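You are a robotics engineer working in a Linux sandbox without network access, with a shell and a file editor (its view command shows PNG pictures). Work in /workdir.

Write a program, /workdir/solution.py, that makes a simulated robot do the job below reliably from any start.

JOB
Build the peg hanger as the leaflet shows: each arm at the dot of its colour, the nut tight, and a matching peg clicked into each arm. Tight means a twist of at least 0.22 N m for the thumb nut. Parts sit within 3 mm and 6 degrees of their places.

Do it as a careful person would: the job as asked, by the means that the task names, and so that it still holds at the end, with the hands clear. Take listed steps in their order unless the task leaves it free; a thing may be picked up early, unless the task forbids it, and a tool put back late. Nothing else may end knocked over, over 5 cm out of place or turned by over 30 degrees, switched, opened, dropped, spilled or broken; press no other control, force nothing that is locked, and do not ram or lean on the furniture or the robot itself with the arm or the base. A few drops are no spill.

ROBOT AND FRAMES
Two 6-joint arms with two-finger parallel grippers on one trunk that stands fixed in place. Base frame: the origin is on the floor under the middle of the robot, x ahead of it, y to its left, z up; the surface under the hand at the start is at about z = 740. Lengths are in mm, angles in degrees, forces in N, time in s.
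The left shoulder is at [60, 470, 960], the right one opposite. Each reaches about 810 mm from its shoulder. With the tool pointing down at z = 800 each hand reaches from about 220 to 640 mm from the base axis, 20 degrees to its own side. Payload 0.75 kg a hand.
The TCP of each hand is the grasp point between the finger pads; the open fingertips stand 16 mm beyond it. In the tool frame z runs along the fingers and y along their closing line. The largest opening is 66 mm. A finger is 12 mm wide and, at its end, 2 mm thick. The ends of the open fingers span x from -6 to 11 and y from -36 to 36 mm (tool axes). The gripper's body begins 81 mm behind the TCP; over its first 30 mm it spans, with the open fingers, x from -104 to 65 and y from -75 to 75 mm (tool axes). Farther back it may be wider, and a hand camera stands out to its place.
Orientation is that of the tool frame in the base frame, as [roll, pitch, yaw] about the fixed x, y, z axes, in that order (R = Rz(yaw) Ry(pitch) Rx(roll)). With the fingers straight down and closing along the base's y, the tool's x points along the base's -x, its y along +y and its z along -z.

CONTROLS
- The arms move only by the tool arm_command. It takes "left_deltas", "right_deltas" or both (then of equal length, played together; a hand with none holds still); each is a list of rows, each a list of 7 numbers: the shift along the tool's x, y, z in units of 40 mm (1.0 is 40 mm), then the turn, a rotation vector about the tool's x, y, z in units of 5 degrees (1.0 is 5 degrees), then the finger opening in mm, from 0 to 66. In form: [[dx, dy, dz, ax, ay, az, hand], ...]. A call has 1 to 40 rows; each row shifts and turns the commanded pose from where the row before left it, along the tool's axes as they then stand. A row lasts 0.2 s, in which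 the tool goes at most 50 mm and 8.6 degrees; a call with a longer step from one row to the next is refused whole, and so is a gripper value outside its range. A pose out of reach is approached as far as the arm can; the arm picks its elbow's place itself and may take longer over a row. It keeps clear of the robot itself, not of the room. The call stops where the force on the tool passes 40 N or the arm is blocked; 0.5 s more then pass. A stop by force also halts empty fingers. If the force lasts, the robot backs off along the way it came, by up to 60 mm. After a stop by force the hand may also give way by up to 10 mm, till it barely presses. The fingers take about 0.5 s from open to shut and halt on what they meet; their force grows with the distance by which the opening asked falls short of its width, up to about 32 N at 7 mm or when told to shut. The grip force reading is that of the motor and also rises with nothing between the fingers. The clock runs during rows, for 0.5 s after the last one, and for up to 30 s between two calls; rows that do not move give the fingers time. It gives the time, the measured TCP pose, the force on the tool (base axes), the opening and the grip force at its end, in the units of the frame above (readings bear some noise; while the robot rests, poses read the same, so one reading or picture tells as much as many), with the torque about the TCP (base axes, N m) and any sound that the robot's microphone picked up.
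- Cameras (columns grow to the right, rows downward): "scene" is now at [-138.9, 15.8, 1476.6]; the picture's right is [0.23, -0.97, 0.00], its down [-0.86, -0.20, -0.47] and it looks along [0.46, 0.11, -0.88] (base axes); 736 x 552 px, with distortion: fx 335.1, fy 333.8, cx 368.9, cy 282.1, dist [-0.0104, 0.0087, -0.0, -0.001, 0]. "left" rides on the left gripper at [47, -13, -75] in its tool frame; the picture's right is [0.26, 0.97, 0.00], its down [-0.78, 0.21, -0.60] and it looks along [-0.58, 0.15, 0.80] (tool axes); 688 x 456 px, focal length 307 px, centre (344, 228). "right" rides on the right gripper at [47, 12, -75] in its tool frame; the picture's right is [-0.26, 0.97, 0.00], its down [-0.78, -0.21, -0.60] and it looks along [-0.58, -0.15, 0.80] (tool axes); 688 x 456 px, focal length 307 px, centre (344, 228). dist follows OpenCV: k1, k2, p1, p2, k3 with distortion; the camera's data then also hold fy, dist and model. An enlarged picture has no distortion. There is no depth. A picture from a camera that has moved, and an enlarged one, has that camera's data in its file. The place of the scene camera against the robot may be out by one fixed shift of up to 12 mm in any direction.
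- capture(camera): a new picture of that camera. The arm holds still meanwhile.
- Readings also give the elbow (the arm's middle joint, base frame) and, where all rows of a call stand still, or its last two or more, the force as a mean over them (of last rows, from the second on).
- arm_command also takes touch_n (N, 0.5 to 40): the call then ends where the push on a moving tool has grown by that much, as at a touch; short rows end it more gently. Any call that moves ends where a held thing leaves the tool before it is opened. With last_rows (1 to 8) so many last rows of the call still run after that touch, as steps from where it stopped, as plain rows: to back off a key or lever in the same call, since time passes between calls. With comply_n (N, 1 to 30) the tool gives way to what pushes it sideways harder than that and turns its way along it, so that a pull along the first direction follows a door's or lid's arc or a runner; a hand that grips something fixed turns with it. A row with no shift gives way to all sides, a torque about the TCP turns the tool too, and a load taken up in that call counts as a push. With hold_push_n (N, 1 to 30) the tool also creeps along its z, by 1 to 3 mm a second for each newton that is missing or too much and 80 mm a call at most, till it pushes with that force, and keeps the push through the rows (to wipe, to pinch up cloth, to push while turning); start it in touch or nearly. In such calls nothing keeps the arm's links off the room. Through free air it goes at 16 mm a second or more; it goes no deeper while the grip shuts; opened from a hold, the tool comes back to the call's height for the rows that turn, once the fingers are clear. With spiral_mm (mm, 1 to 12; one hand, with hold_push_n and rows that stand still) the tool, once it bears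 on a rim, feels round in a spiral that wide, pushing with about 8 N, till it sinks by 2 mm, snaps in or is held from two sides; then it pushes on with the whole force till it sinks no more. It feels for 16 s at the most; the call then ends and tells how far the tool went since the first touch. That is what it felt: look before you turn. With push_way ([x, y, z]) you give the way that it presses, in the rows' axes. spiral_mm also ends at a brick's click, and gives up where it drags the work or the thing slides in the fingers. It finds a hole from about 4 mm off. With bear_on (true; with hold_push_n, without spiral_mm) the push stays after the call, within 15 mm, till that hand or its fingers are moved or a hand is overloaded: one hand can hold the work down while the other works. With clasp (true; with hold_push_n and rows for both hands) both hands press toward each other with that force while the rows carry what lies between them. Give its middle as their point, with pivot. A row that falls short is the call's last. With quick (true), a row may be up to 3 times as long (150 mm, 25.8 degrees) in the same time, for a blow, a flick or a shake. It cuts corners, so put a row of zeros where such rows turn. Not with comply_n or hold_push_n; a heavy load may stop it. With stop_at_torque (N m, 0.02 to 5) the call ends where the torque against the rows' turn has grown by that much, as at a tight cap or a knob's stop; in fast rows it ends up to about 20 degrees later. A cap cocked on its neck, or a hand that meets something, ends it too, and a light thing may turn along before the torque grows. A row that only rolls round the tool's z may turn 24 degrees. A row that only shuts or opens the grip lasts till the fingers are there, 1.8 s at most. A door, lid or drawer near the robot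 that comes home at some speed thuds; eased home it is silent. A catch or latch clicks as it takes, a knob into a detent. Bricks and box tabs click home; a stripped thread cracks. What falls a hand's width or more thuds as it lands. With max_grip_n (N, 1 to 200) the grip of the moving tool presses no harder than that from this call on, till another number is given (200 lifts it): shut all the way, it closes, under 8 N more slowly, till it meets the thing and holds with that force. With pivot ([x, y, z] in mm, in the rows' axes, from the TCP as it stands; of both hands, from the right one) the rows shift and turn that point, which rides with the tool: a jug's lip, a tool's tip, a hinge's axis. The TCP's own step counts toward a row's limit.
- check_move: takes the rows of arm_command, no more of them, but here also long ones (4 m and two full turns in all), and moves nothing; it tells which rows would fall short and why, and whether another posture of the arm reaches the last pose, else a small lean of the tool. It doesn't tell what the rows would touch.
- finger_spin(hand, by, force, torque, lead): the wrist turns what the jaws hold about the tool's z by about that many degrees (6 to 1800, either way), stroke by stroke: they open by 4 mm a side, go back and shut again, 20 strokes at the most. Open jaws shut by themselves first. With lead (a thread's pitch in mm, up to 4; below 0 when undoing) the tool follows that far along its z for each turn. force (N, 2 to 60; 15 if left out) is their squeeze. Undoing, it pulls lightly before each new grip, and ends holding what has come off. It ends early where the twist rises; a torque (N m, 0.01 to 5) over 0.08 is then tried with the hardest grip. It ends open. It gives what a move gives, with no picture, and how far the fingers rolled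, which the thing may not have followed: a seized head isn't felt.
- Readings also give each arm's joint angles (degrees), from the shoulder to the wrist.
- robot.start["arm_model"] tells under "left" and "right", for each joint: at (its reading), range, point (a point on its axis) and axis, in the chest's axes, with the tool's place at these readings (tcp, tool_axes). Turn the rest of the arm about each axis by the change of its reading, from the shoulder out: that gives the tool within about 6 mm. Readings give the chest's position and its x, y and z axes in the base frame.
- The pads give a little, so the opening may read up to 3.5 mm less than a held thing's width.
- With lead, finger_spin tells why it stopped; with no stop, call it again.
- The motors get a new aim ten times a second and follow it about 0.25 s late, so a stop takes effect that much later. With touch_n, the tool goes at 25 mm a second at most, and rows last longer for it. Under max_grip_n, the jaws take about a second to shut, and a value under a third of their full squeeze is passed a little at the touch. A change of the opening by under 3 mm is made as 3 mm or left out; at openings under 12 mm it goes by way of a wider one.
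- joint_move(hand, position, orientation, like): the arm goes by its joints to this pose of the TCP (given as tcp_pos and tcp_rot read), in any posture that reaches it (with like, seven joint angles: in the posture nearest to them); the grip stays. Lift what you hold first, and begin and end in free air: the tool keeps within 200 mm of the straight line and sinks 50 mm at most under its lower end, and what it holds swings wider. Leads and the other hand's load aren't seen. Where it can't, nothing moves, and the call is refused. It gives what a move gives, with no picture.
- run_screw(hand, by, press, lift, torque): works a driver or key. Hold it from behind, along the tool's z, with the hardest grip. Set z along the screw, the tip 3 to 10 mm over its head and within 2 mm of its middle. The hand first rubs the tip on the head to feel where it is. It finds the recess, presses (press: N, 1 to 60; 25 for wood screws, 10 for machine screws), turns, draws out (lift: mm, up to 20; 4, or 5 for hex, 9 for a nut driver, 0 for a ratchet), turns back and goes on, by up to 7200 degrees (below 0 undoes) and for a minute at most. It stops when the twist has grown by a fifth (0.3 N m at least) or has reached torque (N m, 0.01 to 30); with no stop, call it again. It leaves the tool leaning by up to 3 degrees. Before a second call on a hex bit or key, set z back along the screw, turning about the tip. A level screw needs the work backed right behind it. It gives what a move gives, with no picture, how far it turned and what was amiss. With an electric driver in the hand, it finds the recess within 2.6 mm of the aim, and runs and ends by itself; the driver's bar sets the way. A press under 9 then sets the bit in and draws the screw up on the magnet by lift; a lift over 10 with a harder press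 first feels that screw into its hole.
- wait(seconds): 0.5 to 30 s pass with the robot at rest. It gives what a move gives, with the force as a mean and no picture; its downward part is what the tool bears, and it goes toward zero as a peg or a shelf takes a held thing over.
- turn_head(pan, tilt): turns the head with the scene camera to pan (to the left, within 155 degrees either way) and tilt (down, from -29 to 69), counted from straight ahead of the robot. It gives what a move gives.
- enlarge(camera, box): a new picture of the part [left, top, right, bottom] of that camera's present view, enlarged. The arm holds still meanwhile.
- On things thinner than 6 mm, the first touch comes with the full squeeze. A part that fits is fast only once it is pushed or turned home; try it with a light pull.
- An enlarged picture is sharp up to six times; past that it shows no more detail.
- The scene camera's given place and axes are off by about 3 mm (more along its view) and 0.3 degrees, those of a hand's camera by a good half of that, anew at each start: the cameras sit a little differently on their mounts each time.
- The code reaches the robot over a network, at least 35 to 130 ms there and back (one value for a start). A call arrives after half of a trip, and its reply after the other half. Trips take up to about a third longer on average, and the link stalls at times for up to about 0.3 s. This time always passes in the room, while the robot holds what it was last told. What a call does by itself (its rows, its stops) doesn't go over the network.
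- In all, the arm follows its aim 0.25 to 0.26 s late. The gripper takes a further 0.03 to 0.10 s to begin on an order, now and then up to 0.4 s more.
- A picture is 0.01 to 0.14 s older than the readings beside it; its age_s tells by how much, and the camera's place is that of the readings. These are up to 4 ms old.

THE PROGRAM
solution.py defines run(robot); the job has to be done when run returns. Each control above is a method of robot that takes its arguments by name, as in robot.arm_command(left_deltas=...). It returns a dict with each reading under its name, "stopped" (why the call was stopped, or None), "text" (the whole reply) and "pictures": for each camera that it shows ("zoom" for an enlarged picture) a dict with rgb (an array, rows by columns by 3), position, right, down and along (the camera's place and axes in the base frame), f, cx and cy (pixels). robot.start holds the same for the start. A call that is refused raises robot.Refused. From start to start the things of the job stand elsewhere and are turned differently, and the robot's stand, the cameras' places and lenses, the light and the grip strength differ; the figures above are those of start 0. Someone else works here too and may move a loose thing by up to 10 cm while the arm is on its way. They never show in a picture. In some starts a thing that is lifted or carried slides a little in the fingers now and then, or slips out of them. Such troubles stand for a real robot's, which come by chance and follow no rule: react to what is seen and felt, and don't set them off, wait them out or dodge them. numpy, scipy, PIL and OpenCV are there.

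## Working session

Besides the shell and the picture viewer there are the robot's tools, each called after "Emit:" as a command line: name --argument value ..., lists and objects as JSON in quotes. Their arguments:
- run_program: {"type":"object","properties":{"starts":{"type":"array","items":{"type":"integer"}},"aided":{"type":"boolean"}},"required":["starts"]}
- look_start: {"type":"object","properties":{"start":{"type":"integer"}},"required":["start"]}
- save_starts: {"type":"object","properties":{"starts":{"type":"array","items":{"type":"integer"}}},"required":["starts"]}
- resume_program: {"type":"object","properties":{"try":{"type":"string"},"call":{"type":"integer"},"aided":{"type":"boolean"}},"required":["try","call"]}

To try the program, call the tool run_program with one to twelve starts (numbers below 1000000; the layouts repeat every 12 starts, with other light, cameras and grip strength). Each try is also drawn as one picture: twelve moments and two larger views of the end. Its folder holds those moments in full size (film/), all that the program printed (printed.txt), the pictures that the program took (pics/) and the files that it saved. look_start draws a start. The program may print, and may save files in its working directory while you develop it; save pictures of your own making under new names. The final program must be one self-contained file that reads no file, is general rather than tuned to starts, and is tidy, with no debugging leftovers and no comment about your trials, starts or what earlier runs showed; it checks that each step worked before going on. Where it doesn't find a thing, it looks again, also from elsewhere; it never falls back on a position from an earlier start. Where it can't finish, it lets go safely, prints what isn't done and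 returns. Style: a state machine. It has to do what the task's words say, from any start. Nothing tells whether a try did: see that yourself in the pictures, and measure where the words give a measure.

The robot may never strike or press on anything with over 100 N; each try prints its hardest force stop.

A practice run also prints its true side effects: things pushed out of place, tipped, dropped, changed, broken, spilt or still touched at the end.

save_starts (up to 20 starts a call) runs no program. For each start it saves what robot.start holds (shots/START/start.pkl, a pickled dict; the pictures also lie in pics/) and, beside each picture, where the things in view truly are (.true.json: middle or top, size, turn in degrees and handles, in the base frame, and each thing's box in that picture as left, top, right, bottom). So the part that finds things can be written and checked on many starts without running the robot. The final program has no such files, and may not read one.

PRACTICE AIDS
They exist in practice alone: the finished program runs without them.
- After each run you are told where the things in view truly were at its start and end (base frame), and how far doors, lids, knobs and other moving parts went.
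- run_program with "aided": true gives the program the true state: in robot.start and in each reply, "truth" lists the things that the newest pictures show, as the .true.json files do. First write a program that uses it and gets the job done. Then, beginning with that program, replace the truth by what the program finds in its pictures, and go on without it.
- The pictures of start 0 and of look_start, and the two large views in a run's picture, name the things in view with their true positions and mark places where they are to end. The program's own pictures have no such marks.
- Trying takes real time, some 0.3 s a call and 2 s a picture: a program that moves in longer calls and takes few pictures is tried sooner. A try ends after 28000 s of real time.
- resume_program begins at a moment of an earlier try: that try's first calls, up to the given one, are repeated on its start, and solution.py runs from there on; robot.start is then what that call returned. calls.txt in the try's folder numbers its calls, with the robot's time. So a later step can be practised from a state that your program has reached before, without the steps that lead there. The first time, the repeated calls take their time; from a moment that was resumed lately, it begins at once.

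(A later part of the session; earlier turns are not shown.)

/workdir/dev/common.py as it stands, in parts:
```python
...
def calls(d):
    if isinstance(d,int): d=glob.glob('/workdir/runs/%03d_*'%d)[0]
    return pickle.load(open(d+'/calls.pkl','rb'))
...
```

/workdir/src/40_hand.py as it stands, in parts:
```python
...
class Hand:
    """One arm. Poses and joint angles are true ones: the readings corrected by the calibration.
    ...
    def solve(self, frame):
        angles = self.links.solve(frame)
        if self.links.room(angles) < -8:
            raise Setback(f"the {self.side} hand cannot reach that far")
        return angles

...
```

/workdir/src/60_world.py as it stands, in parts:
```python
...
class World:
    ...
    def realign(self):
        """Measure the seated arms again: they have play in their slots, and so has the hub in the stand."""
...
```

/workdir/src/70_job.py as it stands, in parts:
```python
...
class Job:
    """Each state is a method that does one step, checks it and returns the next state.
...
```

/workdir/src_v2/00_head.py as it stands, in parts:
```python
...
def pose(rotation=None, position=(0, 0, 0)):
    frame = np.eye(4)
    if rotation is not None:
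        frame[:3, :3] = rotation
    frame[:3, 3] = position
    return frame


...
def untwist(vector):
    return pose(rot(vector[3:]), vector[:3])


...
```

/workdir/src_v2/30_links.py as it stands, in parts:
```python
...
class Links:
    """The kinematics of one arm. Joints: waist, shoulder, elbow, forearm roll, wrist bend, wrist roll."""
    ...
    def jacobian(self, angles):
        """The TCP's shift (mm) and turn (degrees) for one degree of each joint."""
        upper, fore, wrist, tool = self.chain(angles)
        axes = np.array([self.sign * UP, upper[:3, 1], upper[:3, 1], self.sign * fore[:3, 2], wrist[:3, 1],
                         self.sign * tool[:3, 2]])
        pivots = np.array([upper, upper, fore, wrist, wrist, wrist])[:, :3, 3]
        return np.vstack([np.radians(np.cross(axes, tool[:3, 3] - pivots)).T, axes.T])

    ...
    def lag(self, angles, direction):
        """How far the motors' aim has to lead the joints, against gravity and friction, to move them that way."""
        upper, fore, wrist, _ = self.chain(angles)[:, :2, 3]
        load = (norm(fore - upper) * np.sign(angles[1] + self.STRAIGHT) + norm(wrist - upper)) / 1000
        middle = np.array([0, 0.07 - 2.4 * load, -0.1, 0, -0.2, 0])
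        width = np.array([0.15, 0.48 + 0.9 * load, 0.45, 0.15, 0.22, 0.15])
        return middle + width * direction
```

```bash
cd /workdir && diff src_v2/40_hand.py src/40_hand.py; diff src_v2/70_job.py src/70_job.py; cat dev/trace.py dev/rec.py dev/mk.sh dev/mkres.py dev/lg.sh dev/show.py dev/x9.py dev/x10.py; ls runs
```

```text
98c98
<             start, count = self.aim, 1 if options.get("quick") else row_count(self.aim, aim)
---
>             start, count = self.aim, row_count(self.aim, aim)
131c131
<     def aims_along(self, path):
---
>     def aims_along(self, path, extra=0):
135c135
<             aims.append(self.aim_for(angles, self.way))
---
>             aims.append(self.aim_for(angles, self.way, extra))
245,248c245,251
<     def exert(self, angles, point, force, torque=0.0, rows=2):
<         """Aim so far beyond a posture that a point of the tool pushes down there, and twists clockwise."""
<         load = self.slopes_at(point).T @ [0, 0, -force * np.degrees(0.001), 0, 0, -torque]
<         extra = np.degrees(load / self.STIFFNESS)
---
>     def give(self, point, force):
>         """How far the joints yield while a point of the tool pushes down with a force."""
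>         return np.degrees(-force * np.degrees(0.001) * self.slopes_at(point)[2] / self.STIFFNESS)
> 
>     def exert(self, angles, point, force):
>         """Aim so far beyond a posture that a point of the tool pushes down there. Returns why it stopped, or None."""
>         extra = self.give(point, force)
250,251c253,254
<         start, goal = self.aim, self.aim_for(angles, self.way, extra)
<         return self.send([between(start, goal, (row + 1) / rows) for row in range(rows)])
---
>         goal = self.aim_for(angles, self.way, extra)
>         return self.send([between(self.aim, goal, 0.5), goal])
257,263d259
< 
<     def stroke(self, path, wide, tight):
<         """Swing back along a path with open fingers, then grip and swing forward again, all in one go."""
<         aims = self.aims_along(path[-2::-1] + path[1:])
<         back, forth = aims[:len(path) - 1], aims[len(path) - 1:]
<         pause = [raised(self.aim, 0.1), self.aim], [back[-1], raised(back[-1], 0.1), back[-1]]
<         self.move(pause[0] + back + pause[1] + forth, [wide] * (len(back) + 3) + [tight] * (len(forth) + 2), quick=True)
101c101
<             return self.screw
---
>             return self.spin
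293a294,295
>         if self.seat.kind is Peg:
>             self.world.realign()
308c310
<     def swing(self, hand, tilt, count):
---
>     def stroke(self, hand, tilt):
310,311c312,313
<         middle = self.world.nut.frame[:3, 3] + max(self.world.nut.gap(self.world.nut.part), 0) * UP
<         azimuths = bearing(middle - hand.links.shoulder) + np.linspace(22.5, -22.5, count)
---
>         middle = self.world.nut.part.frame[:3, 3]
>         azimuths = bearing(middle - hand.links.shoulder) + np.linspace(22.5, -22.5, 8)
314,317c316,317
<     def screw(self):
<         """Run the nut down until it resists, with a grip so light that it slips before the thread can suffer."""
<         nut = self.world.nut.part
< 
---
>     def turner(self):
>         """The hand and the tilt of its fingers that suit the strokes best."""
319c319
<             return strain(way[0].links, way[0].links.solve(self.swing(*way, 5))).max() + abs(way[1] - 38) / 30
---
>             return strain(way[0].links, way[0].links.solve(self.stroke(*way))).max() + abs(way[1] - 38) / 30
321,332c321,338
<         hand, tilt = self.turner = min(itertools.product(self.hands.values(), range(26, 55, 4)), key=effort)
<         hand.opening, tool = 54, self.swing(hand, tilt, 2)[-1]
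<         hand.travel(self.world.room(), hand.solve(raised(tool, 30)), arrive=tool)
<         for stroke in range(int(8 * self.world.nut.gap(nut) / Nut.PITCH) + 8):
<             if stroke % 12 == 11:
<                 hand.set_fingers(54)
<                 hand.anchor(hand.angles)
<             hand.stroke([hand.solve(tool) for tool in self.swing(hand, tilt, 4)], 54, 32.5)
<             nut.frame = raised(nut.frame, -Nut.PITCH / 8)
<             if hand.moment[2] > 0.3:
<                 break
<         return self.tighten
---
>         return min(itertools.product(self.hands.values(), range(26, 55, 4)), key=effort)
> 
>     def spin(self):
>         """Run the nut down with a fingertip that circles on its top."""
>         (hand, tilt), seat = self.turner(), self.world.nut
>         gap, top = seat.gap(seat.part), seat.frame[:3, 3] + Nut.HEIGHT * UP
>         azimuth = bearing(top - hand.links.shoulder)
>         axes = tool_axes(azimuth, tilt)
>         tools = [pose(axes, top + rot_z(azimuth - 360 * turns) @ (11, 0, max(gap - Nut.PITCH * turns, 0)) - axes @ FINGERTIP)
>                  for turns in np.arange(0, gap / Nut.PITCH + 1, 1 / 12)]
>         hand.opening = 0
>         hand.travel(self.world.room(), hand.solve(raised(tools[0], 30)), arrive=raised(tools[0], 8))
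>         hand.steer(raised(tools[0], 2), FINGERTIP, 1.0, 1.5)
>         hand.exert(hand.solve(tools[0]), FINGERTIP, 3)
>         hand.move(hand.aims_along([hand.solve(tool) for tool in tools], hand.give(FINGERTIP, 6)))
>         self.withdraw(hand)
>         self.verify(seat)
>         return self.spin if 1.5 < seat.gap(seat.part) < gap - 1.5 else self.tighten
335,341c341,347
<         """Turn on with the full grip, in small steps, until the wrist feels twice the twist that is asked."""
<         (hand, tilt), seat = self.turner, self.world.nut
<         path = [hand.solve(tool) for tool in self.swing(hand, tilt, 8)]
<         for _ in range(10):
<             hand.set_fingers(54)
<             hand.follow(path[-2::-1], 1)
<             hand.nudge(hand.links.forward(path[0]), PINCH)
---
>         """Turn the nut stroke by stroke, in small steps, until the wrist feels twice the twist that is asked."""
>         (hand, tilt), seat = self.turner(), self.world.nut
>         tools, twisted = self.stroke(hand, tilt), False
>         hand.opening = 54
>         hand.travel(self.world.room(), hand.solve(raised(tools[0], 30)), arrive=tools[0])
>         for _ in range(16):
>             hand.steer(tools[0], PINCH, 1.5, 1.5, 2)
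345,348c351,357
<             for aim in hand.aims_along(path[1:]):
<                 if hand.moment[2] < self.TWIST:
<                     hand.move([aim])
<             if hand.moment[2] >= self.TWIST:
---
>             for aim in hand.aims_along([hand.solve(tool) for tool in tools[1:]]):
>                 hand.move([aim])
>                 twisted = hand.moment[2] > self.TWIST
>                 if twisted:
>                     break
>             hand.set_fingers(54)
>             if twisted:
350,351c359
<         twisted = hand.moment[2] >= self.TWIST
<         hand.set_fingers(54)
---
>             hand.follow([hand.solve(tool) for tool in tools[-2::-1]])
352a361
>         self.world.realign()

# ---- development tracing and snapshots
import io as _io, base64 as _b64, zlib as _zlib, pickle as _pickle, os as _os
VERBOSE = 1
def _wrap(cls, name, after):
    old = getattr(cls, name)
    def new(self, *a, **k):
        before = self.angles.copy() if cls is Hand else None
        out = old(self, *a, **k); after(self, out, before, *a, **k); return out
    new.__name__ = name; setattr(cls, name, new)
def _nudged(H, out, before, goal, point, touching=False):
    if VERBOSE: note('   nudge' + '!' * touching, -H.miss(goal, point), 'dq', H.angles - before, 'way', H.way.round().astype(int), 'bias', H.bias, 'Fz', H.force[2], H.reply.get('heard') or '')
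_wrap(Hand, 'nudge', _nudged)
_wrap(Hand, 'follow', lambda H, out, b, path, rest=0: VERBOSE and note('   follow', len(path), -H.miss(H.links.forward(path[-1]), PINCH), 'bias', H.bias))
_wrap(Hand, 'exert', lambda H, out, b, q, point, force: note('   exert', force, out, H.miss(H.links.forward(q), point) * -1, 'dq', H.angles - q, H.force, H.moment, H.width, H.reply.get('heard') or '', 'SHORT' * ('out of reach' in H.reply['text'])))
_wrap(Hand, 'move', lambda H, out, b, aims, *a, **k: len(aims) == 1 and H.width > 30 and H.opening == 0 and H.load is None and note('   turn', H.width, H.moment[2], H.reply.get('heard') or ''))
_wrap(Hand, 'feel', lambda H, out, b, force: note('   feel', H.miss(H.links.forward(b), H.tip) * -1, str(H.reply['stopped'])[30:90], _sound(H)))
def _sound(H): return H.reply.get('heard') or ''
_wrap(Hand, 'set_fingers', lambda H, out, b, opening, **k: note('   fingers', opening, H.width, H.miss(H.links.forward(b), PINCH) * -1, H.reply.get('heard') or '', H.moment[2]))
_fit_shape = fit_shape
def fit_shape(sights, shape, start, spread, reaches=(3.0, 1.5, 0.8, 0.5)):
    f = _fit_shape(sights, shape, start, spread, reaches)
    if len(reaches) > 3:
        note('   fit', '+'.join(v.camera[0] for v, _ in sights), shape.colour or 'hub', len(shape.corners), f.share, f.count, twist(inverse(start) @ f.frame), *(['sd', np.sqrt(np.diag(f.covariance))] if f.count and VERBOSE > 1 else []))
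        for v, bl in sights:
            pts = [px for _, px, *_r in visible_outlines(v, shape, f.frame, bl)]
            LOG.append(dict(kind='fit', call=v.call, at=len(REC.calls) - 1, cam=v.frame, colour=shape.colour, n=len(shape.corners), prior=start, frame=f.frame, share=f.share, pixels=np.vstack(pts + [np.zeros((0, 2))]).astype(np.float32)))
    return f
_view = Eyes.view
def _viewed(self, camera, picture):
    v = _view(self, camera, picture); v.call = len(REC.calls) - 1; return v
Eyes.view = _viewed
def _located(W, out, b, hand, seat):
    F = inverse(seat.frame) @ hand.load.frame
    note('   located tip', apply(F, hand.load.tip) - hand.load.tip, 'turn', unrot(F[:3, :3]))
_wrap(World, 'locate', _located)
_wrap(World, 'inspect', lambda W, out, b, seat: note('   inspected', out, seat.name, 'gap', seat.gap(seat.part), 'off', seat.offset(seat.part), 'turn', unrot((inverse(seat.frame) @ seat.part.frame)[:3, :3])))
def _desc(h):
    T = h.tool; q = h.hand.links.solve(T)
    return '%s(%d,%d az%d t%d%s b%d)' % (h.hand.side[0].upper(), h.grip.point[0], h.grip.point[2], bearing(T[:3, 2]), angle_between(T[:3, 2], -UP), '^' if T[2, 0] > 0.01 else '', q[2] - 11.2)
_KINDS = (Arm, Peg, Disc, Nut)
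class _P(_pickle.Pickler):
    def persistent_id(s, o):
        if o is REC: return ('robot',)
        if isinstance(o, type) and globals().get(o.__name__) is o and o.__module__ == __name__: return ('cls', o.__name__)
        if isinstance(o, Gripper): return ('gripper', 'right' if o.palm.solids[0].corners[:, 1].mean() > 0 else 'left')
        if isinstance(o, Grip):
            for k in _KINDS:
                for i, g in enumerate(k.grips):
                    if g is o: return ('grip', k.__name__, i)
        if isinstance(o, Shape):
            for (k, c), sh in Part.shapes.items():
                if sh is o: return ('shape', k.__name__, c)
        if isinstance(o, np.ndarray) and o.size > 100000: return ('none',)
class _U(_pickle.Unpickler):
    def persistent_load(s, p):
        g = globals()
        if p[0] == 'robot': return REC
        if p[0] == 'cls': return g[p[1]]
        if p[0] == 'gripper': return Gripper(p[1])
        if p[0] == 'grip': return g[p[1]].grips[p[2]]
        if p[0] == 'shape': return g[p[1]](p[2]).shape
def snapshot(job):
    b = _io.BytesIO(); _P(b).dump(job); return _zlib.compress(b.getvalue())
def restore(data):
    return _U(_io.BytesIO(_zlib.decompress(data))).load()
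STOP = lambda job, name: False
def _state(name):
    old = getattr(Job, name)
    def new(self):
        if type(REC).__name__ == 'Recorder':
            LOG.append(dict(kind='state', name=name, call=len(REC.calls) - 1, data=snapshot(self)))
        note('==', name, *([self.part.name, round(heading(self.seat.frame))] + [_desc(h) for h in self.holds] if name == 'take' else []))
        if STOP(self, name): return None
        return old(self)
    new.__name__ = name; setattr(Job, name, new)
for _n in 'find_fixtures calibrate survey choose take set_down hand_over insert lower click spin let_go check recover tighten search review finish'.split():
    if hasattr(Job, _n): _state(_n)

# ---- development recorder
import pickle as _pickle, time as _time
np.set_printoptions(precision=2, suppress=True, linewidth=200)
LOG = []; _T0 = _time.time()
class Recorder:
    def __init__(s, robot):
        s.r = robot; s.Refused = robot.Refused; s.start = robot.start; s.calls = [('start', {}, s.pack(robot.start))]; s.t = 0
    def pack(s, rep):
        rep = dict(rep)
        if rep.get('pictures'):
            rep['pictures'] = {k: dict(p, rgb=cv2.imencode('.png', np.ascontiguousarray(p['rgb']))[1]) for k, p in rep['pictures'].items()}
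        return rep
    def __getattr__(s, name):
        def call(**kw):
            try: rep = getattr(s.r, name)(**kw)
            except s.r.Refused as e:
                s.calls.append((name, kw, 'REFUSED ' + str(e))); raise
            s.calls.append((name, kw, s.pack(rep))); s.t = rep.get('time_s', s.t)
            return rep
        return call
def note(*a):
    print('[%d %.0fs %.0fr]' % (len(REC.calls) - 1, REC.t, _time.time() - _T0), *[x.round(2) if isinstance(x, np.ndarray) else round(float(x), 2) if isinstance(x, (float, np.floating)) else x for x in a])
_run = run
def run(robot):
    global REC
    if type(robot).__name__ in ('Replay', 'Fake'):
        REC = robot
        return _run(robot)
    REC = Recorder(robot); t0 = _time.time()
    try: _run(REC)
    finally:
        _pickle.dump(REC.calls, open('calls.pkl', 'wb')); _pickle.dump(LOG, open('log.pkl', 'wb'))
        print('real time', round(_time.time() - t0))
#!/bin/sh
# usage: mk.sh [extra files in dev/]  -> development solution.py with the recorder
cd /workdir; (cat src/[0-9]*.py; for f in "$@"; do cat dev/$f; done; cat dev/rec.py) > solution.py; python3 -m py_compile solution.py
# usage: mkres.py RUN CALL [state override] [extra dev files...] -> solution.py that resumes from the snapshot at that call
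import sys,glob,pickle,base64,subprocess
run,call=sys.argv[1],int(sys.argv[2]); state=sys.argv[3] if len(sys.argv)>3 else '-'
d=glob.glob('/workdir/runs/'+run+'*')[0]
L=[l for l in pickle.load(open(d+'/log.pkl','rb')) if l['kind']=='state' and l['call']==call]
l=([x for x in L if x['name']==state] or L)[0]
open('/workdir/dev/_res.py','w').write('''
def run(robot):
    job = restore(_b64.b64decode(%r))
    for h in job.hands.values(): h.read(robot.start)
    globals().get('PATCH', lambda job: 0)(job)
    job.run(getattr(job, %r))
''' % (base64.b64encode(l['data']).decode(), l['name'] if state=='-' else state))
subprocess.run(['/workdir/dev/mk.sh','trace.py',*sys.argv[4:],'_res.py'])
n=len(pickle.load(open(d+'/calls.pkl','rb')))-1
last=int(open(d+'/calls.txt').read().strip().split('\n')[-1].split()[0].strip(':.'))
print(d.split('/')[-1],'resume with call',call+last-n,l['name'])
#!/bin/sh
# usage: lg.sh RUN first last [extra grep -v pattern]
awk -v a=$2 -v b=$3 '{ if (match($0,/^\[[0-9]+/)) n=substr($0,2,RLENGTH-1)+0; if (n>=a && n<=b) print }' /workdir/runs/$1*/printed.txt | grep -v -E "${4:-zzzz}" | sed -E 's/ +/ /g; s/ dq .*Fz/ Fz/; s/ bias .*//; s/\[ /[/g' | cut -c1-170
# usage: show.py run [call ...]  -> overlays of the logged fits (best of each shape)
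from common import *
d=glob.glob('/workdir/runs/'+sys.argv[1]+'*')[0]; C=calls(d); L=pickle.load(open(d+'/log.pkl','rb'))
ims=[]
for c in map(int,sys.argv[2:]):
    best={}
    for f in [l for l in L if l['kind']=='fit' and l['call']==c]:
        key=(f['colour'],f['n'])
        if key not in best or f['share']>best[key]['share']: best[key]=f
    im=callview(C,c).rgb.astype(np.uint8)[:,:,::-1].copy()
    for f,col in zip(best.values(),[(255,0,255),(255,255,0),(0,128,255)]*5):
        for p in f['pixels']: cv2.circle(im,tuple(int(x) for x in p*16),14,col,-1,cv2.LINE_AA,4)
    cv2.putText(im,str(c),(5,22),0,.7,(0,0,255),2); ims.append(cv2.resize(im,(688,round(im.shape[0]*688/im.shape[1])))[:516])
sheet(ims,2 if len(ims)<5 else 3,sc=1 if len(ims)<5 else .75)

Hand.sounds = ''
Job.tight = False
def PATCH(job):
    job.world.nut.done = False
def STOP(job, name):
    return name == 'choose' and sum(s.done for s in job.world.seats) >= 11 or name == 'recover'

Hand.sounds = ''
Job.tight = False
def PATCH(job):
    job.world.realign = lambda: None
    del job.world.realign
World.realign = lambda self: None
def STOP(job, name):
    return name == 'choose' and job.tight or name == 'recover'
002_start0
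003_start0
004_start0
005_start0
006_start0
006_start3
006_start9
007_start0
007_start9
008_start0
009_start0
010_start12
010_start13
010_start14
010_start15
010_start16
010_start17
010_start18
010_start19
010_start20
010_start21
010_start22
010_start23
011_start0
012_start0
012_start3
013_start0
014_start0
014_start3
015_start0
015_start3
016_start3
017_start3
018_start0
018_start3
019_start0
020_start0
020_start3
021_start3
022_start3
023_start3
024_start3
025_start3
026_start0
027_start3
```

```bash
cd /workdir && cat dev/ed.py && cat > dev/x11.py <<'EOF'

Hand.sounds = ''
Job.tight = False
_N = [0]
def PATCH(job):
    job.tight = True
    job.world.realign()
def STOP(job, name):
    _N[0] += name == 'recover'
    return _N[0] >= 2
EOF
python3 dev/mkres.py 026_start0 111 choose x11.py
```

```text
import glob
def sub(*args):
    """sub([path,] old, new): replace the one occurrence, searching all of src unless a path is given"""
    a,b=args[-2:]
    files=[args[0]] if len(args)==3 and '/' in args[0] else glob.glob('/workdir/src/[0-9]*.py')
    hits=[f for f in files for _ in range(open(f).read().count(a))]
    if len(hits)!=1: print('!! FAILED',len(hits),a[:110]); return
    s=open(hits[0]).read(); open(hits[0],'w').write(s.replace(a,b))
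026_start0 resume with call 421 choose
```

Emit:
resume_program --try "026_start0" --call 421

```text
start 0: the program ran to its end; ended at 808 s after 90 calls; force stops 0; side effects: none; picture: runs/028_start0/film.png
truly, at the start (base frame, mm): hanger arm middle [618.0, 296.0, 749.0], turned 5.0 degrees; hanger arm middle [444.0, 181.0, 749.0], turned 179.0 degrees; hanger arm middle [438.0, 443.0, 749.0], turned 150.0 degrees; hanger arm middle [603.0, 351.0, 749.0], turned -8.0 degrees; hanger arm middle [482.0, 236.0, 749.0], turned 18.0 degrees; hanger arm middle [600.0, 480.0, 749.0], turned 94.0 degrees; hanger arm middle [655.0, 192.0, 749.0], turned -72.0 degrees; hanger arm middle [460.0, 314.0, 749.0], turned -4.0 degrees; clamping disc middle [316.0, -251.0, 744.0], turned -135.0 degrees; swivel peg middle [579.0, -193.0, 785.0], turned -82.0 degrees; swivel peg middle [641.0, -233.0, 785.0], turned -82.0 degrees; swivel peg middle [566.0, -98.0, 785.0], turned -82.0 degrees; swivel peg middle [628.0, -138.0, 785.0], turned -82.0 degrees; swivel peg middle [622.0, -90.0, 785.0], turned -82.0 degrees; swivel peg middle [573.0, -145.0, 785.0], turned -82.0 degrees; swivel peg middle [635.0, -186.0, 785.0], turned -82.0 degrees
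truly, at the end (base frame, mm): hanger arm middle [521.0, -25.0, 828.0], turned -89.0 degrees; hanger arm middle [468.0, 103.0, 828.0], turned 135.0 degrees; hanger arm middle [446.0, 51.0, 828.0], turned 178.0 degrees; hanger arm middle [468.0, -3.0, 828.0], turned -134.0 degrees; hanger arm middle [522.0, 125.0, 828.0], turned 88.0 degrees; hanger arm middle [572.0, -4.0, 828.0], turned -48.0 degrees; hanger arm middle [596.0, 47.0, 828.0], turned -3.0 degrees; hanger arm middle [575.0, 102.0, 828.0], turned 42.0 degrees; clamping disc middle [521.0, 49.0, 837.0], turned -44.0 degrees; swivel peg middle [578.0, -193.0, 785.0], turned -83.0 degrees; swivel peg middle [640.0, -234.0, 785.0], turned -83.0 degrees; swivel peg middle [566.0, -98.0, 785.0], turned -83.0 degrees; swivel peg middle [628.0, -139.0, 785.0], turned -83.0 degrees; swivel peg middle [622.0, -91.0, 785.0], turned -83.0 degrees; swivel peg middle [572.0, -146.0, 785.0], turned -83.0 degrees; swivel peg middle [642.0, 44.0, 865.0], turned 79.0 degrees
51  6.22  0.13  0.02  0.08 -3.85]
[87 806s 1742r]    fit s red 128 0.1 14 [ 0.3   7.39  0.17  0.03  0.15 -6.85]
[87 806s 1743r]    fit s green 128 0.95 139 [-1.04 -0.07 -0.01 -0.01 -0.01 -0.47]
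[87 806s 1743r]    fit s green 128 0.95 139 [-1.1  -1.33 -0.01 -0.01 -0.   -3.51]
[87 806s 1743r]    fit s green 128 0.95 139 [-1.09  1.27 -0.01 -0.02 -0.01  2.5 ]
[87 806s 1743r]    fit s green 128 0.0 0 [0. 0. 0. 0. 0. 0.]
[87 806s 1743r]    fit s green 128 0.92 132 [-1.3   2.43 -0.   -0.02 -0.01  5.57]
[87 806s 1743r]    fit s yellow 128 0.96 133 [ 0.03  2.03 -0.03  0.   -0.04 -2.11]
[87 806s 1743r]    fit s yellow 128 0.96 132 [ 0.11  0.76 -0.01  0.01 -0.08 -5.09]
[87 806s 1743r]    fit s yellow 128 0.96 133 [-0.12  3.3  -0.06 -0.    0.01  0.85]
[87 806s 1743r]    fit s yellow 128 0.07 9 [-1.18 -6.13  0.1  -0.01  0.06  3.32]
[87 806s 1743r]    fit s yellow 128 0.0 0 [0. 0. 0. 0. 0. 0.]
[87 806s 1743r]    fit s blue 128 1.0 131 [ 1.63 -0.99 -0.01 -0.   -0.02  1.16]
[87 806s 1743r]    fit s blue 128 1.0 131 [ 1.76 -2.31 -0.03  0.01  0.02 -1.83]
[87 806s 1743r]    fit s blue 128 1.0 131 [ 1.44  0.34  0.01 -0.02 -0.07  4.14]
[87 806s 1743r]    fit s blue 128 0.0 0 [0. 0. 0. 0. 0. 0.]
[87 806s 1743r]    fit s blue 128 0.0 0 [0. 0. 0. 0. 0. 0.]
[87 806s 1743r]    fit s blue 128 0.95 139 [-1.49 -0.38 -0.01  0.   -0.01  1.55]
[87 806s 1743r]    fit s blue 128 0.95 139 [-1.62 -1.62 -0.01  0.01 -0.01 -1.43]
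[87 806s 1743r]    fit s blue 128 0.95 138 [-1.44  0.84 -0.01 -0.01 -0.    4.55]
[87 806s 1743r]    fit s blue 128 0.0 0 [0. 0. 0. 0. 0. 0.]
[87 806s 1743r]    fit s blue 128 0.0 0 [0. 0. 0. 0. 0. 0.]
[87 806s 1743r]    fit s yellow 128 0.56 81 [-0.19 -0.73  0.   -0.01 -0.01  5.26]
[87 806s 1743r]    fit s yellow 128 0.55 81 [-0.12 -2.07 -0.   -0.01 -0.    2.28]
[87 806s 1743r]    fit s yellow 128 0.05 7 [-0.09  1.55 -0.    0.   -0.   -1.52]
[87 806s 1743r]    fit s yellow 128 0.55 81 [-0.12 -3.41 -0.01 -0.    0.   -0.7 ]
[87 806s 1743r]    fit s yellow 128 0.0 0 [0. 0. 0. 0. 0. 0.]
[88 806s 1747r]    fit s green 128 0.89 97 [ 0.02 -0.09  0.    0.02 -0.    0.01]
[89 806s 1748r]    fit l green 128 0.71 65 [ 1.15 -1.01 -0.48  0.   -0.04 -0.04]
[90 806s 1749r]    fit r green 128 0.76 77 [ 0.77  0.19 -0.38 -0.01 -0.11  0.08]
[90 806s 1749r]    fit s+l+r green 132 0.89 220 [-0.23  1.43  2.93 -8.43 -0.99  1.13]
[90 806s 1749r]    inspected True green peg gap 3.03 off 0.13 turn [ -7.03   6.59 -98.34]
Setback: the green peg is not home
[90 806s 1749r] == recover
real time 541
```

```bash
cd /workdir; ls runs | tail -2; sh dev/lg.sh 028 0 400 "follow|fit " | head -120
```

```text
027_start3
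028_start0
[1 0s 1211r] == choose
[1 0s 1212r] == take green peg -1 R(0,41 az7 t38 b58) R(0,41 az59 t38 b73) L(0,20 az-120 t69 b63) L(0,20 az-61 t69 b52)
[5 698s 1225r] nudge [0.07 -0.39 0.28 0.07 -0.24 -0.1 ] Fz 3.5 
[6 699s 1227r] nudge [0.76 0.79 0.33 0.35 -0.43 0.33] Fz 2.2 
[7 700s 1229r] nudge [-0.69 -0.49 -1.12 0.05 -0.03 0.17] Fz 2.4 
[8 701s 1230r] nudge [-0.4 -0.82 -0.89 -0.02 -0.23 -0.13] Fz 2.4 
[9 702s 1231r] nudge [-0.07 0.43 -0.66 0. -0.47 0.16] Fz 2.7 
[10 703s 1233r] fingers 0 13.8 [0.39 -0.4 0.06 0.04 -0.14 -0.29] -0.1
[10 703s 1233r] == hand_over
[15 712s 1258r] nudge [0.93 0.25 -0.65 0.11 -0.15 0.03] Fz 0.4 
[16 713s 1260r] nudge [-0.67 0.61 -0.41 0.14 0.21 -0.35] Fz -0.7 
[17 714s 1261r] nudge [0.76 -1.25 0.46 -0.29 -0.08 0.02] Fz 1.9 
[18 715s 1263r] nudge [0.99 -0.39 0.24 -0.18 0.04 0.03] Fz 2.2 
[19 716s 1266r] fingers 0 13.8 [-1.59 0.97 -0.03 0.21 0.42 -0.33] 0.15
[20 717s 1270r] fingers 26.4 26.7 [-1.65 -0.59 1.04 0.13 0.31 0.02] -0.03
[22 722s 1279r] == insert
[26 724s 1294r] located tip [0.15 0.6 21.82] turn [0.77 -1.58 -148.77]
[28 727s 1305r] nudge [-0.37 1.18 -0.52 0.27 0.15 0.14] Fz 3.8 
[31 727s 1311r] located tip [-0.18 0.96 13.7 ] turn [-0.19 0.3 -149.29]
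[32 729s 1316r] nudge [0.58 -0.51 1.12 -0.08 0.15 0.27] Fz 3.6 
[33 730s 1321r] nudge [0.96 0.65 0.41 0.22 -0.36 -0.15] Fz 3.2 
[34 730s 1326r] nudge [-1.34 -0.91 -1.64 -0.02 0.11 -0.56] Fz 1.9 
[35 731s 1331r] nudge! [0.28 -0.73 3.73 -0.13 0.22 -0.17] Fz 5.6 
[36 732s 1336r] nudge! [1.05 -1.13 5.44 -0.18 0.16 0.02] Fz 5.8 
[37 739s 1388r] feel [0.38 -2.06 -1.39 -0.46 0.02 -0. ] it sank and bears again, or is held from two sides; the comm 
[40 739s 1393r] located tip [0.29 -0.09 6.03] turn [-1.29 -0.37 -147.36]
[40 739s 1393r] == click
[42 742s 1411r] exert 5 None [-1.62 2.06 0.11 2.11 -1.41 -0.37] dq [0.31 -1.01 1.08 -1.85 -1.06 -0.56] [-7.7 1.7 12.1] [-0.19 -0.2 0.33] 13.8 
[43 743s 1420r] exert 10 None [-1.87 3.19 -0.45 3.52 -2.35 -1.29] dq [0.32 -1.1 0.74 -4.05 -0.94 -0.19] [2.4 -4.7 16.5] [-0.42 -0.17 0.09] 13.8 
[44 744s 1428r] exert 15 None [-2.65 5.95 -3.19 5.52 -3.61 -2.43] dq [0.31 -1.28 0.78 -6.53 -0.94 -0.35] [3.3 -3.2 23. ] [-0.51 -0.14 0.06] 13.8 snap 
[45 745s 1435r] exert 0 None [-0.1 0.1 0.46 0.03 0.11 0.02] dq [-0. -0.06 -0.03 -0.25 0.03 0.35] [8.4 -3.3 0.4] [0.02 0.09 -0.15] 13.8 
[45 745s 1435r] == let_go
[46 747s 1443r] fingers 27.0 26.7 [0.04 0.01 -0. 0.01 -0.05 0. ] 0.02
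[48 752s 1451r] == check
[52 752s 1459r] inspected True green peg gap 0.56 off 0.54 turn [7.98 -1.23 -156.53]
Setback: the green peg is not home
[52 752s 1459r] == recover
[52 752s 1459r] == survey
[54 752s 1463r] == choose
[54 752s 1463r] == take green peg -2 L(0,41 az-66 t64 b47) L(0,41 az-17 t61 b53)
[58 761s 1475r] nudge [0.37 0.25 1.45 -0.06 -0.22 0.44] Fz 2.6 
[59 762s 1477r] nudge [-0.04 -1.19 2.7 -0.26 -0.46 0.3 ] Fz 3.3 
[60 762s 1478r] nudge [0.69 1.18 -1.73 -0.13 -0.18 0.33] Fz 3.0 
[61 763s 1480r] nudge [-1.23 0.64 -4.43 -0.27 0.34 -0.06] Fz 2.7 
[62 764s 1481r] nudge [-0. 0.33 -2.14 -0.83 -0.25 -0.08] Fz 1.7 
[63 765s 1486r] fingers 0 13.8 [0.16 -0. 0.32 -0.07 -0.05 -0.01] 0.2
[63 765s 1486r] == insert
[67 771s 1529r] located tip [-2.08 -1.61 22.79] turn [0.76 0.25 -108.84]
[69 773s 1542r] nudge [-0.58 -0.3 -0.15 0.14 0.21 -0.07] Fz 2.7 
[72 773s 1548r] located tip [-3.69 0.47 14. ] turn [-0.08 0.88 -105.5 ]
[73 775s 1554r] nudge [-1.36 -0.73 -1.27 0.14 0.43 0.07] Fz 1.7 
[74 776s 1559r] nudge [-0.46 -1.31 -0.82 -0.1 0.03 0.25] Fz 1.6 
[75 777s 1564r] nudge [-0.43 -0.38 -1.03 0.11 0.04 0.47] Fz 1.6 
[76 777s 1570r] nudge! [0.87 -1.48 4.25 0.05 -0.17 -0.11] Fz 2.9 
[77 778s 1576r] nudge! [0.95 -1.3 5.23 0.1 -0.08 -0.08] Fz 2.4 
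[78 796s 1701r] feel [6.46 0.02 -5.26 -0.05 -0.57 1.61] 
[81 796s 1708r] located tip [-1.1 1.73 -6.48] turn [-6.68 7.73 -99.32]
[81 796s 1708r] == click
[83 798s 1725r] exert 0 None [-0.08 -0.01 -0. 0. 0.01 0. ] dq [0.01 -0.01 0.01 0. 0.01 0. ] [4. -3.4 -0.6] [0.02 -0.03 0.06] 13.8 
[83 798s 1725r] == let_go
[84 800s 1732r] fingers 26.4 26.7 [0.32 -0.08 0.75 0.09 -0.23 -0.04] -0.16
[86 806s 1741r] == check
[90 806s 1749r] inspected True green peg gap 3.03 off 0.13 turn [-7.03 6.59 -98.34]
Setback: the green peg is not home
[90 806s 1749r] == recover
real time 541
```

```bash
cd /workdir/dev && python3 show.py 028 50 51 52 90 && sh lg.sh 028 22 53 "nudge|exert" | grep -v "fit s [a-z]* 128" | head -40
```

```text
[22 722s 1279r] == insert
[23 724s 1288r] follow 10 [-2.26 2.06 -3.72 0.39 0.48 -0.16]
[25 724s 1292r] fit l green 128 1.0 35 [0.04 -0.15 0.16 0. 0.06 -0. ]
[26 724s 1294r] fit r green 128 0.79 94 [-0.13 0.54 0.23 -0.01 -0.08 0.08]
[26 724s 1294r] fit s+l+r green 132 0.94 264 [-1.55 2.52 0.56 1.86 0.48 1.44]
[26 724s 1294r] located tip [0.15 0.6 21.82] turn [0.77 -1.58 -148.77]
[27 726s 1301r] follow 2 [0.14 1.23 0.18 0.14 -0.22 0.13]
[30 727s 1309r] fit l green 128 0.77 39 [0.39 -0.23 0.23 -0.01 0.1 0.04]
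[31 727s 1311r] fit r green 128 0.74 85 [0.07 0.28 0.25 -0.01 -0.14 0.12]
[31 727s 1311r] fit s+l+r green 132 0.9 252 [0.29 0.23 0.21 0.06 -0.08 0.4 ]
[31 727s 1311r] located tip [-0.18 0.96 13.7 ] turn [-0.19 0.3 -149.29]
[37 739s 1388r] feel [0.38 -2.06 -1.39 -0.46 0.02 -0. ] it sank and bears again, or is held from two sides; the comm 
[39 739s 1391r] fit l green 128 0.73 39 [0.75 -0.07 0.31 -0.01 -0.01 -0.01]
[40 739s 1393r] fit r green 128 0.81 85 [0.72 0.61 0.24 -0.01 -0.06 0.05]
[40 739s 1393r] fit s+l+r green 132 0.91 237 [0.53 -0.45 -0.03 -0.48 -0.54 0.16]
[40 739s 1393r] located tip [0.29 -0.09 6.03] turn [-1.29 -0.37 -147.36]
[40 739s 1393r] == click
[45 745s 1435r] == let_go
[46 747s 1443r] fingers 27.0 26.7 [0.04 0.01 -0. 0.01 -0.05 0. ] 0.02
[47 751s 1449r] follow 17 [-0. 0.74 -3.52 0.37 0.19 -0.21]
[48 752s 1451r] == check
[51 752s 1458r] fit l green 128 0.69 71 [0.71 -0.52 -0.48 -0.01 -0.06 -0.08]
[52 752s 1459r] fit r green 128 0.85 80 [0.87 0.73 -0.57 -0.02 -0.11 0.09]
[52 752s 1459r] fit s+l+r green 132 0.86 225 [0.44 0.02 0.51 2.14 5.38 -2.58]
[52 752s 1459r] inspected True green peg gap 0.56 off 0.54 turn [7.98 -1.23 -156.53]
Setback: the green peg is not home
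[52 752s 1459r] == recover
[52 752s 1459r] == survey
```

View /workdir/m1.png

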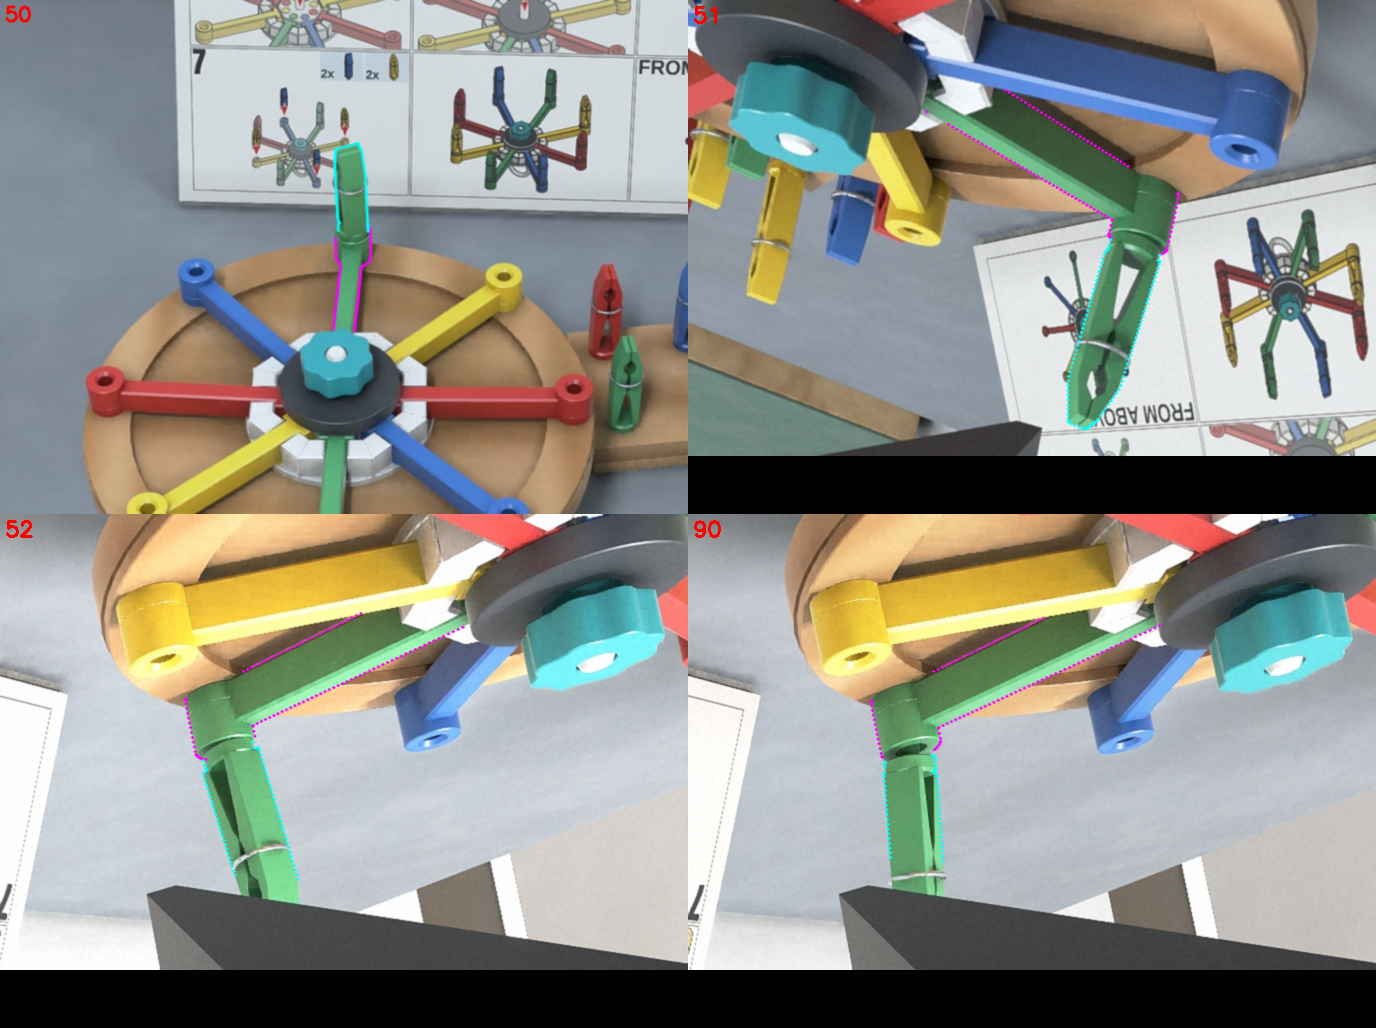

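```bash
cd /workdir/dev && cat common.py | head -60; cat > w1.py <<'EOF'
from common import *
d=glob.glob('/workdir/runs/028*')[0]; C=calls(d)
for i in range(32,47):
    n,kw,r=C[i]
    if n in('arm_command','joint_move'):
        print(i,n,len(kw.get('left_deltas',[])),r['time_s'],np.delete(r['left_joint angles'],2),r['left_ft_force'],r['left_moment'],r.get('heard'), kw.get('position'))
print(C[37][2]['text'])
print(C[44][2]['text'])
print(C[78][2]['text'])
EOF
python3 w1.py
```

```text
import glob, pickle, os, sys, json
_src = ''.join(open(f).read() for f in sorted(glob.glob('/workdir/src/[0-9]*.py')))
open('/tmp/_all.py','w').write(_src)
exec(compile(_src, '/tmp/_all.py', 'exec'))
np.set_printoptions(precision=2, suppress=True, linewidth=170)
def runlog(n):
    d = glob.glob('/workdir/runs/%03d_*'%n)[0] if isinstance(n,int) else n
    return d, pickle.load(open(d+'/log.pkl','rb'))
def getview(n, name):
    d, L = runlog(n)
    l = [l for l in L if l['kind']=='pic' and l['name']==name][0]
    v = View(dict(l['pic'], rgb=cv2.imread(f'{d}/{name}.png')[:,:,::-1].copy())); v.log = l
    return v
def overlay(view, items, blockers=(), s=1, edges=False):
    im = cv2.resize(view.rgb.astype(np.uint8)[:,:,::-1].copy(), None, fx=s, fy=s, interpolation=cv2.INTER_CUBIC)
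    for shape, frame in items:
        if edges or (not shape.colour and not shape.marks):
            E = np.vstack([so.edges for so in shape.solids]); eye = apply(inverse(frame), view.eye)
            sight = unit(eye-E[:,0]); ok = ~shape.hides(eye, E[:,0]+0.3*unit(E[:,2]+E[:,3]))
            ok &= (apply(frame,E[:,0])-view.eye)@view.frame[:3,2]>5
            for p in view.pixels(apply(frame,E[ok,0])):
                if np.abs(p).max()<5000: cv2.circle(im, tuple(int(x) for x in ((p+.5)*s-.5)*16), 12, (0,0,255), -1, cv2.LINE_AA, 4)
        for pts, px, n, _l, c in visible_outlines(view, shape, frame, blockers):
            for p in px: cv2.circle(im, tuple(int(x) for x in ((p+.5)*s-.5)*16), 14, (255,0,255), -1, cv2.LINE_AA, 4)
    return im
def sheet(ims, cols, out='/workdir/m1.png', sc=1):
    h=max(i.shape[0] for i in ims); w=max(i.shape[1] for i in ims)
    W=np.zeros((h*((len(ims)+cols-1)//cols), w*cols,3),np.uint8)
    for k,i in enumerate(ims): W[(k//cols)*h:(k//cols)*h+i.shape[0],(k%cols)*w:(k%cols)*w+i.shape[1]]=i
    cv2.imwrite(out, cv2.resize(W,None,fx=sc,fy=sc,interpolation=cv2.INTER_AREA))
from scipy.optimize import least_squares
from scipy.spatial import cKDTree
def calibrate(make, p, keys, obs, rounds=3, reach=5, prior=None):
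    """obs: list of [view, frame, blockers]; frames are refined in place"""
    for it in range(rounds):
        sh=make(p); data=[]
        for v,F,bl in obs:
            pts=[]
            for _,px,n,_l,c in visible_outlines(v,sh,F,bl):
                o,ok=find_edges(v,px,n,c,reach); pts.append(np.c_[(px+n*o[:,None]),n*4][ok])
            data.append(np.vstack(pts))
        cache={}
        def one(sh,i,d):
            v,F,bl=obs[i]; F=F@untwist(d)
            M=np.vstack([np.c_[px,n*4] for _,px,n,_l,c in visible_outlines(v,sh,F,[])])
            j=cKDTree(M).query(data[i])[1]
            return ((data[i][:,:2]-M[j,:2])*M[j,2:]/4).sum(1)
        x=np.array([p[k] for k in keys]); D=np.zeros((len(obs),6))
        for gn in range(2):
            sh=make(dict(p,**dict(zip(keys,x)))); r0=[one(sh,i,D[i]) for i in range(len(obs))]; r=np.concatenate(r0)
            J=np.zeros((len(r),len(keys)+6*len(obs)))
            for a,k in enumerate(keys):
                x2=x.copy(); x2[a]+=.05; s2=make(dict(p,**dict(zip(keys,x2))))
                J[:,a]=(np.concatenate([one(s2,i,D[i]) for i in range(len(obs))])-r)/.05
            o=0
            for i in range(len(obs)):
                for a in range(6):
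                    d=D[i].copy(); d[a]+=.03; J[o:o+len(r0[i]),len(keys)+6*i+a]=(one(sh,i,d)-r0[i])/.03
                o+=len(r0[i])
            w=1/(1+(r/1.0)**2); w[np.abs(J).max(1)>40]=0
32 arm_command 1 728.8 [  27.4   54.3   61.8   87.    33.2 -102.8] [-12.2, 5.3, 3.6] [0.08, -0.04, 0.25] None None
33 arm_command 1 729.6 [  27.2   54.4   61.7   86.9   33.4 -103.5] [-8.3, 2.8, 3.2] [0.14, -0.08, 0.24] None None
34 arm_command 1 730.5 [  27.3   54.6   61.7   86.9   34.  -103.3] [-11.0, 4.5, 1.9] [0.13, -0.08, 0.22] None None
35 arm_command 1 731.3 [  27.3   55.    61.4   87.2   33.7 -103.2] [-11.8, 5.3, 5.6] [-0.08, 0.01, -0.31] None None
36 arm_command 1 732.1 [  27.3   55.1   61.2   87.4   33.5 -103.3] [-15.5, 6.6, 5.8] [0.05, 0.07, 0.17] None None
37 arm_command 2 739.4 [  27.4   55.6   60.8   88.2   33.6 -103.8] [0.0, -0.6, 0.7] [0.22, 0.07, 0.15] None None
41 joint_move 0 741.0 [  27.4   55.6   60.8   88.    33.6 -103.3] [-2.4, 0.6, 1.4] [-0.09, -0.07, 0.11] None [631.5012397849638, 50.00134753366922, 893.8728317269749]
42 arm_command 2 742.0 [  27.1   55.6   60.    83.9   35.1 -104. ] [-7.7, 1.7, 12.1] [-0.19, -0.2, 0.33] None None
43 arm_command 2 743.1 [  27.1   55.6   59.6   81.8   35.2 -103.8] [2.4, -4.7, 16.5] [-0.42, -0.17, 0.09] None None
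44 arm_command 2 744.1 [  27.1   55.6   59.6   79.5   35.2 -104.2] [3.3, -3.2, 23.0] [-0.51, -0.14, 0.06] snap None
45 arm_command 2 745.2 [  27.1   55.6   59.6   79.3   35.2 -103.8] [8.4, -3.3, 0.4] [0.02, 0.09, -0.15] None None
46 arm_command 1 746.6 [  27.1   55.6   59.6   79.3   35.2 -103.9] [0.7, -0.6, 0.2] [0.02, -0.01, 0.02] None None
time_s: 739.4
left_tcp_pos: [628.3, 51.0, 869.8]
left_tcp_rot: [-179.5, 67.3, 116.3]
left_ft_force: [0.0, -0.6, 0.7]
left_mean force: [-3.71, 1.08, 6.24]
left_moment: [0.22, 0.07, 0.15]
left_grip_width: 13.8
left_finger_force: 32.2
left_joint angles: [27.4, 55.6, 0.0, 60.8, 88.2, 33.6, -103.8]
left_elbow: [310.1, 341.0, 1080.0]
right_tcp_pos: [386.9, -394.7, 1013.6]
right_tcp_rot: [176.9, 52.3, -124.4]
right_ft_force: [2.5, 0.1, 0.8]
right_mean force: [1.44, 0.19, -0.67]
right_moment: [-0.07, 0.04, 0.04]
right_grip_width: 26.7
right_finger_force: 0.0
right_joint angles: [-13.9, -14.3, 0.0, 129.9, 59.1, 62.1, -99.7]
right_elbow: [43.9, -466.1, 1265.0]
left joints allow a turn about the tool's z of: [70.0, -280.0]
the left tool went since the first touch: [0.3, -1.6, -1.5]
chest position: [-0.0, -0.1, 960.0]
chest axes: [[1.0, 0.0, 0.0001], [0.0, 1.0, 0.0], [-0.0001, 0.0, 1.0]]
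head pan, tilt: [0.0, 48.0]
stopped in row 2 (left hand): it sank and bears again, or is held from two sides; the commanded pose is now the measured one
time_s: 744.1
left_tcp_pos: [623.6, 54.0, 863.8]
left_tcp_rot: [166.2, 62.9, 98.3]
left_ft_force: [3.3, -3.2, 23.0]
left_moment: [-0.51, -0.14, 0.06]
left_grip_width: 13.8
left_finger_force: 32.2
left_joint angles: [27.1, 55.6, 0.0, 59.6, 79.5, 35.2, -104.2]
left_elbow: [310.0, 341.9, 1080.0]
right_tcp_pos: [386.6, -394.8, 1013.3]
right_tcp_rot: [176.8, 52.3, -124.5]
right_ft_force: [0.9, -0.1, -0.2]
right_moment: [-0.02, 0.04, 0.05]
right_grip_width: 26.7
right_finger_force: 0.0
right_joint angles: [-13.9, -14.3, 0.0, 130.0, 59.1, 62.1, -99.8]
right_elbow: [43.9, -466.1, 1265.0]
left joints allow a turn about the tool's z of: [70.0, -280.0]
chest position: [-0.3, -0.2, 960.0]
chest axes: [[1.0, 0.0, 0.0004], [0.0, 1.0, 0.0001], [-0.0004, -0.0001, 1.0]]
head pan, tilt: [0.0, 48.0]
heard: snap
time_s: 795.7
left_tcp_pos: [632.3, 41.6, 889.1]
left_tcp_rot: [-179.2, 63.7, 167.7]
left_ft_force: [-1.7, 4.1, 2.7]
left_mean force: [-2.46, 1.95, 5.2]
left_moment: [-0.14, 0.03, -0.25]
left_grip_width: 13.8
left_finger_force: 32.3
left_joint angles: [44.2, 53.7, 0.0, 58.1, -74.7, 28.6, 88.0]
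left_elbow: [258.9, 276.9, 1089.0]
right_tcp_pos: [386.4, -395.4, 1013.2]
right_tcp_rot: [176.7, 52.2, -124.6]
right_ft_force: [-3.5, -0.5, -1.4]
right_mean force: [-0.43, 0.12, -0.29]
right_moment: [0.01, -0.03, -0.04]
right_grip_width: 26.7
right_finger_force: 0.1
right_joint angles: [-14.0, -14.4, 0.0, 130.0, 59.0, 62.1, -99.6]
right_elbow: [43.9, -466.1, 1265.0]
left joints allow a turn about the tool's z of: [260.0, -80.0]
the left tool went since the first touch: [4.9, -1.5, -1.6]
chest position: [0.1, -0.1, 960.0]
chest axes: [[1.0, 0.0, 0.0], [0.0, 1.0, 0.0], [0.0, 0.0, 1.0]]
head pan, tilt: [0.0, 48.0]
```

```bash
cd /workdir/dev && cat > w1.py <<'EOF'
from common import *
d=glob.glob('/workdir/runs/028*')[0]; C=calls(d)
Lk=Links('left')
kw=C[41][1]; aim=pose(Rotation.from_euler('xyz',kw['orientation'],degrees=True).as_matrix(),kw['position'])
for i in range(41,47):
    n,kw,r=C[i]
    for row in kw.get('left_deltas',[]): aim=aim@untwist(np.r_[np.array(row[:3])*40,np.array(row[3:6])*5])
    q=np.delete(r['left_joint angles'],2); J=Lk.jacobian(q); J[:3]=np.degrees(J[:3])/1000
    tau=J.T@np.r_[r['left_ft_force'],r['left_moment']]
    e=Lk.solve(aim)-q
    print(i,'q',q,'e',e,'e-lag',e-Lk.lag(q,0),'tau',tau)
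print(J)
EOF
python3 w1.py
```

```text
41 q [  27.4   55.6   60.8   88.    33.6 -103.3] e [ 0.   -1.91 -0.11  0.21 -0.21 -0.49] e-lag [ 0.    0.02 -0.01  0.21 -0.01 -0.49] tau [ 0.55 -0.86 -0.18  0.11  0.32  0.02]
42 q [  27.1   55.6   60.    83.9   35.1 -104. ] e [-0.28  1.11 -0.25 -1.33  0.23  0.58] e-lag [-0.28  3.04 -0.15 -1.33  0.43  0.58] tau [ 1.92 -7.97 -3.65  1.11  1.29  0.04]
43 q [  27.1   55.6   59.6   81.8   35.2 -103.8] e [-0.28  1.97  0.67 -2.32 -0.09  0.44] e-lag [-0.28  3.9   0.77 -2.32  0.11  0.44] tau [  1.57 -12.17  -8.05   2.27   0.47   0.05]
44 q [  27.1   55.6   59.6   79.5   35.2 -104.2] e [-0.28  2.89  1.19 -2.91 -0.24  0.76] e-lag [-0.28  4.82  1.29 -2.91 -0.04  0.76] tau [  0.37 -16.68 -10.74   2.97   0.26   0.1 ]
45 q [  27.1   55.6   59.6   79.3   35.2 -103.8] e [ 0.03 -1.9  -0.09  0.25 -0.22 -0.36] e-lag [ 0.03  0.03  0.01  0.25 -0.02 -0.36] tau [-1.48 -1.05 -2.02  0.41 -1.03 -0.  ]
46 q [  27.1   55.6   59.6   79.3   35.2 -103.9] e [ 0.03 -1.9  -0.09  0.25 -0.22 -0.26] e-lag [ 0.03  0.03  0.01  0.25 -0.02 -0.26] tau [ 0.03 -0.22 -0.28  0.06 -0.09 -0.01]
[[-0.42 -0.09 -0.19  0.03 -0.18  0.  ]
 [-0.56  0.04  0.1  -0.04 -0.09  0.  ]
 [ 0.   -0.69 -0.41  0.1   0.02  0.  ]
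 [-0.    0.46  0.46 -0.81 -0.29 -0.36]
 [-0.    0.89  0.89  0.41  0.36  0.82]
 [-1.    0.    0.    0.43 -0.89  0.44]]
```

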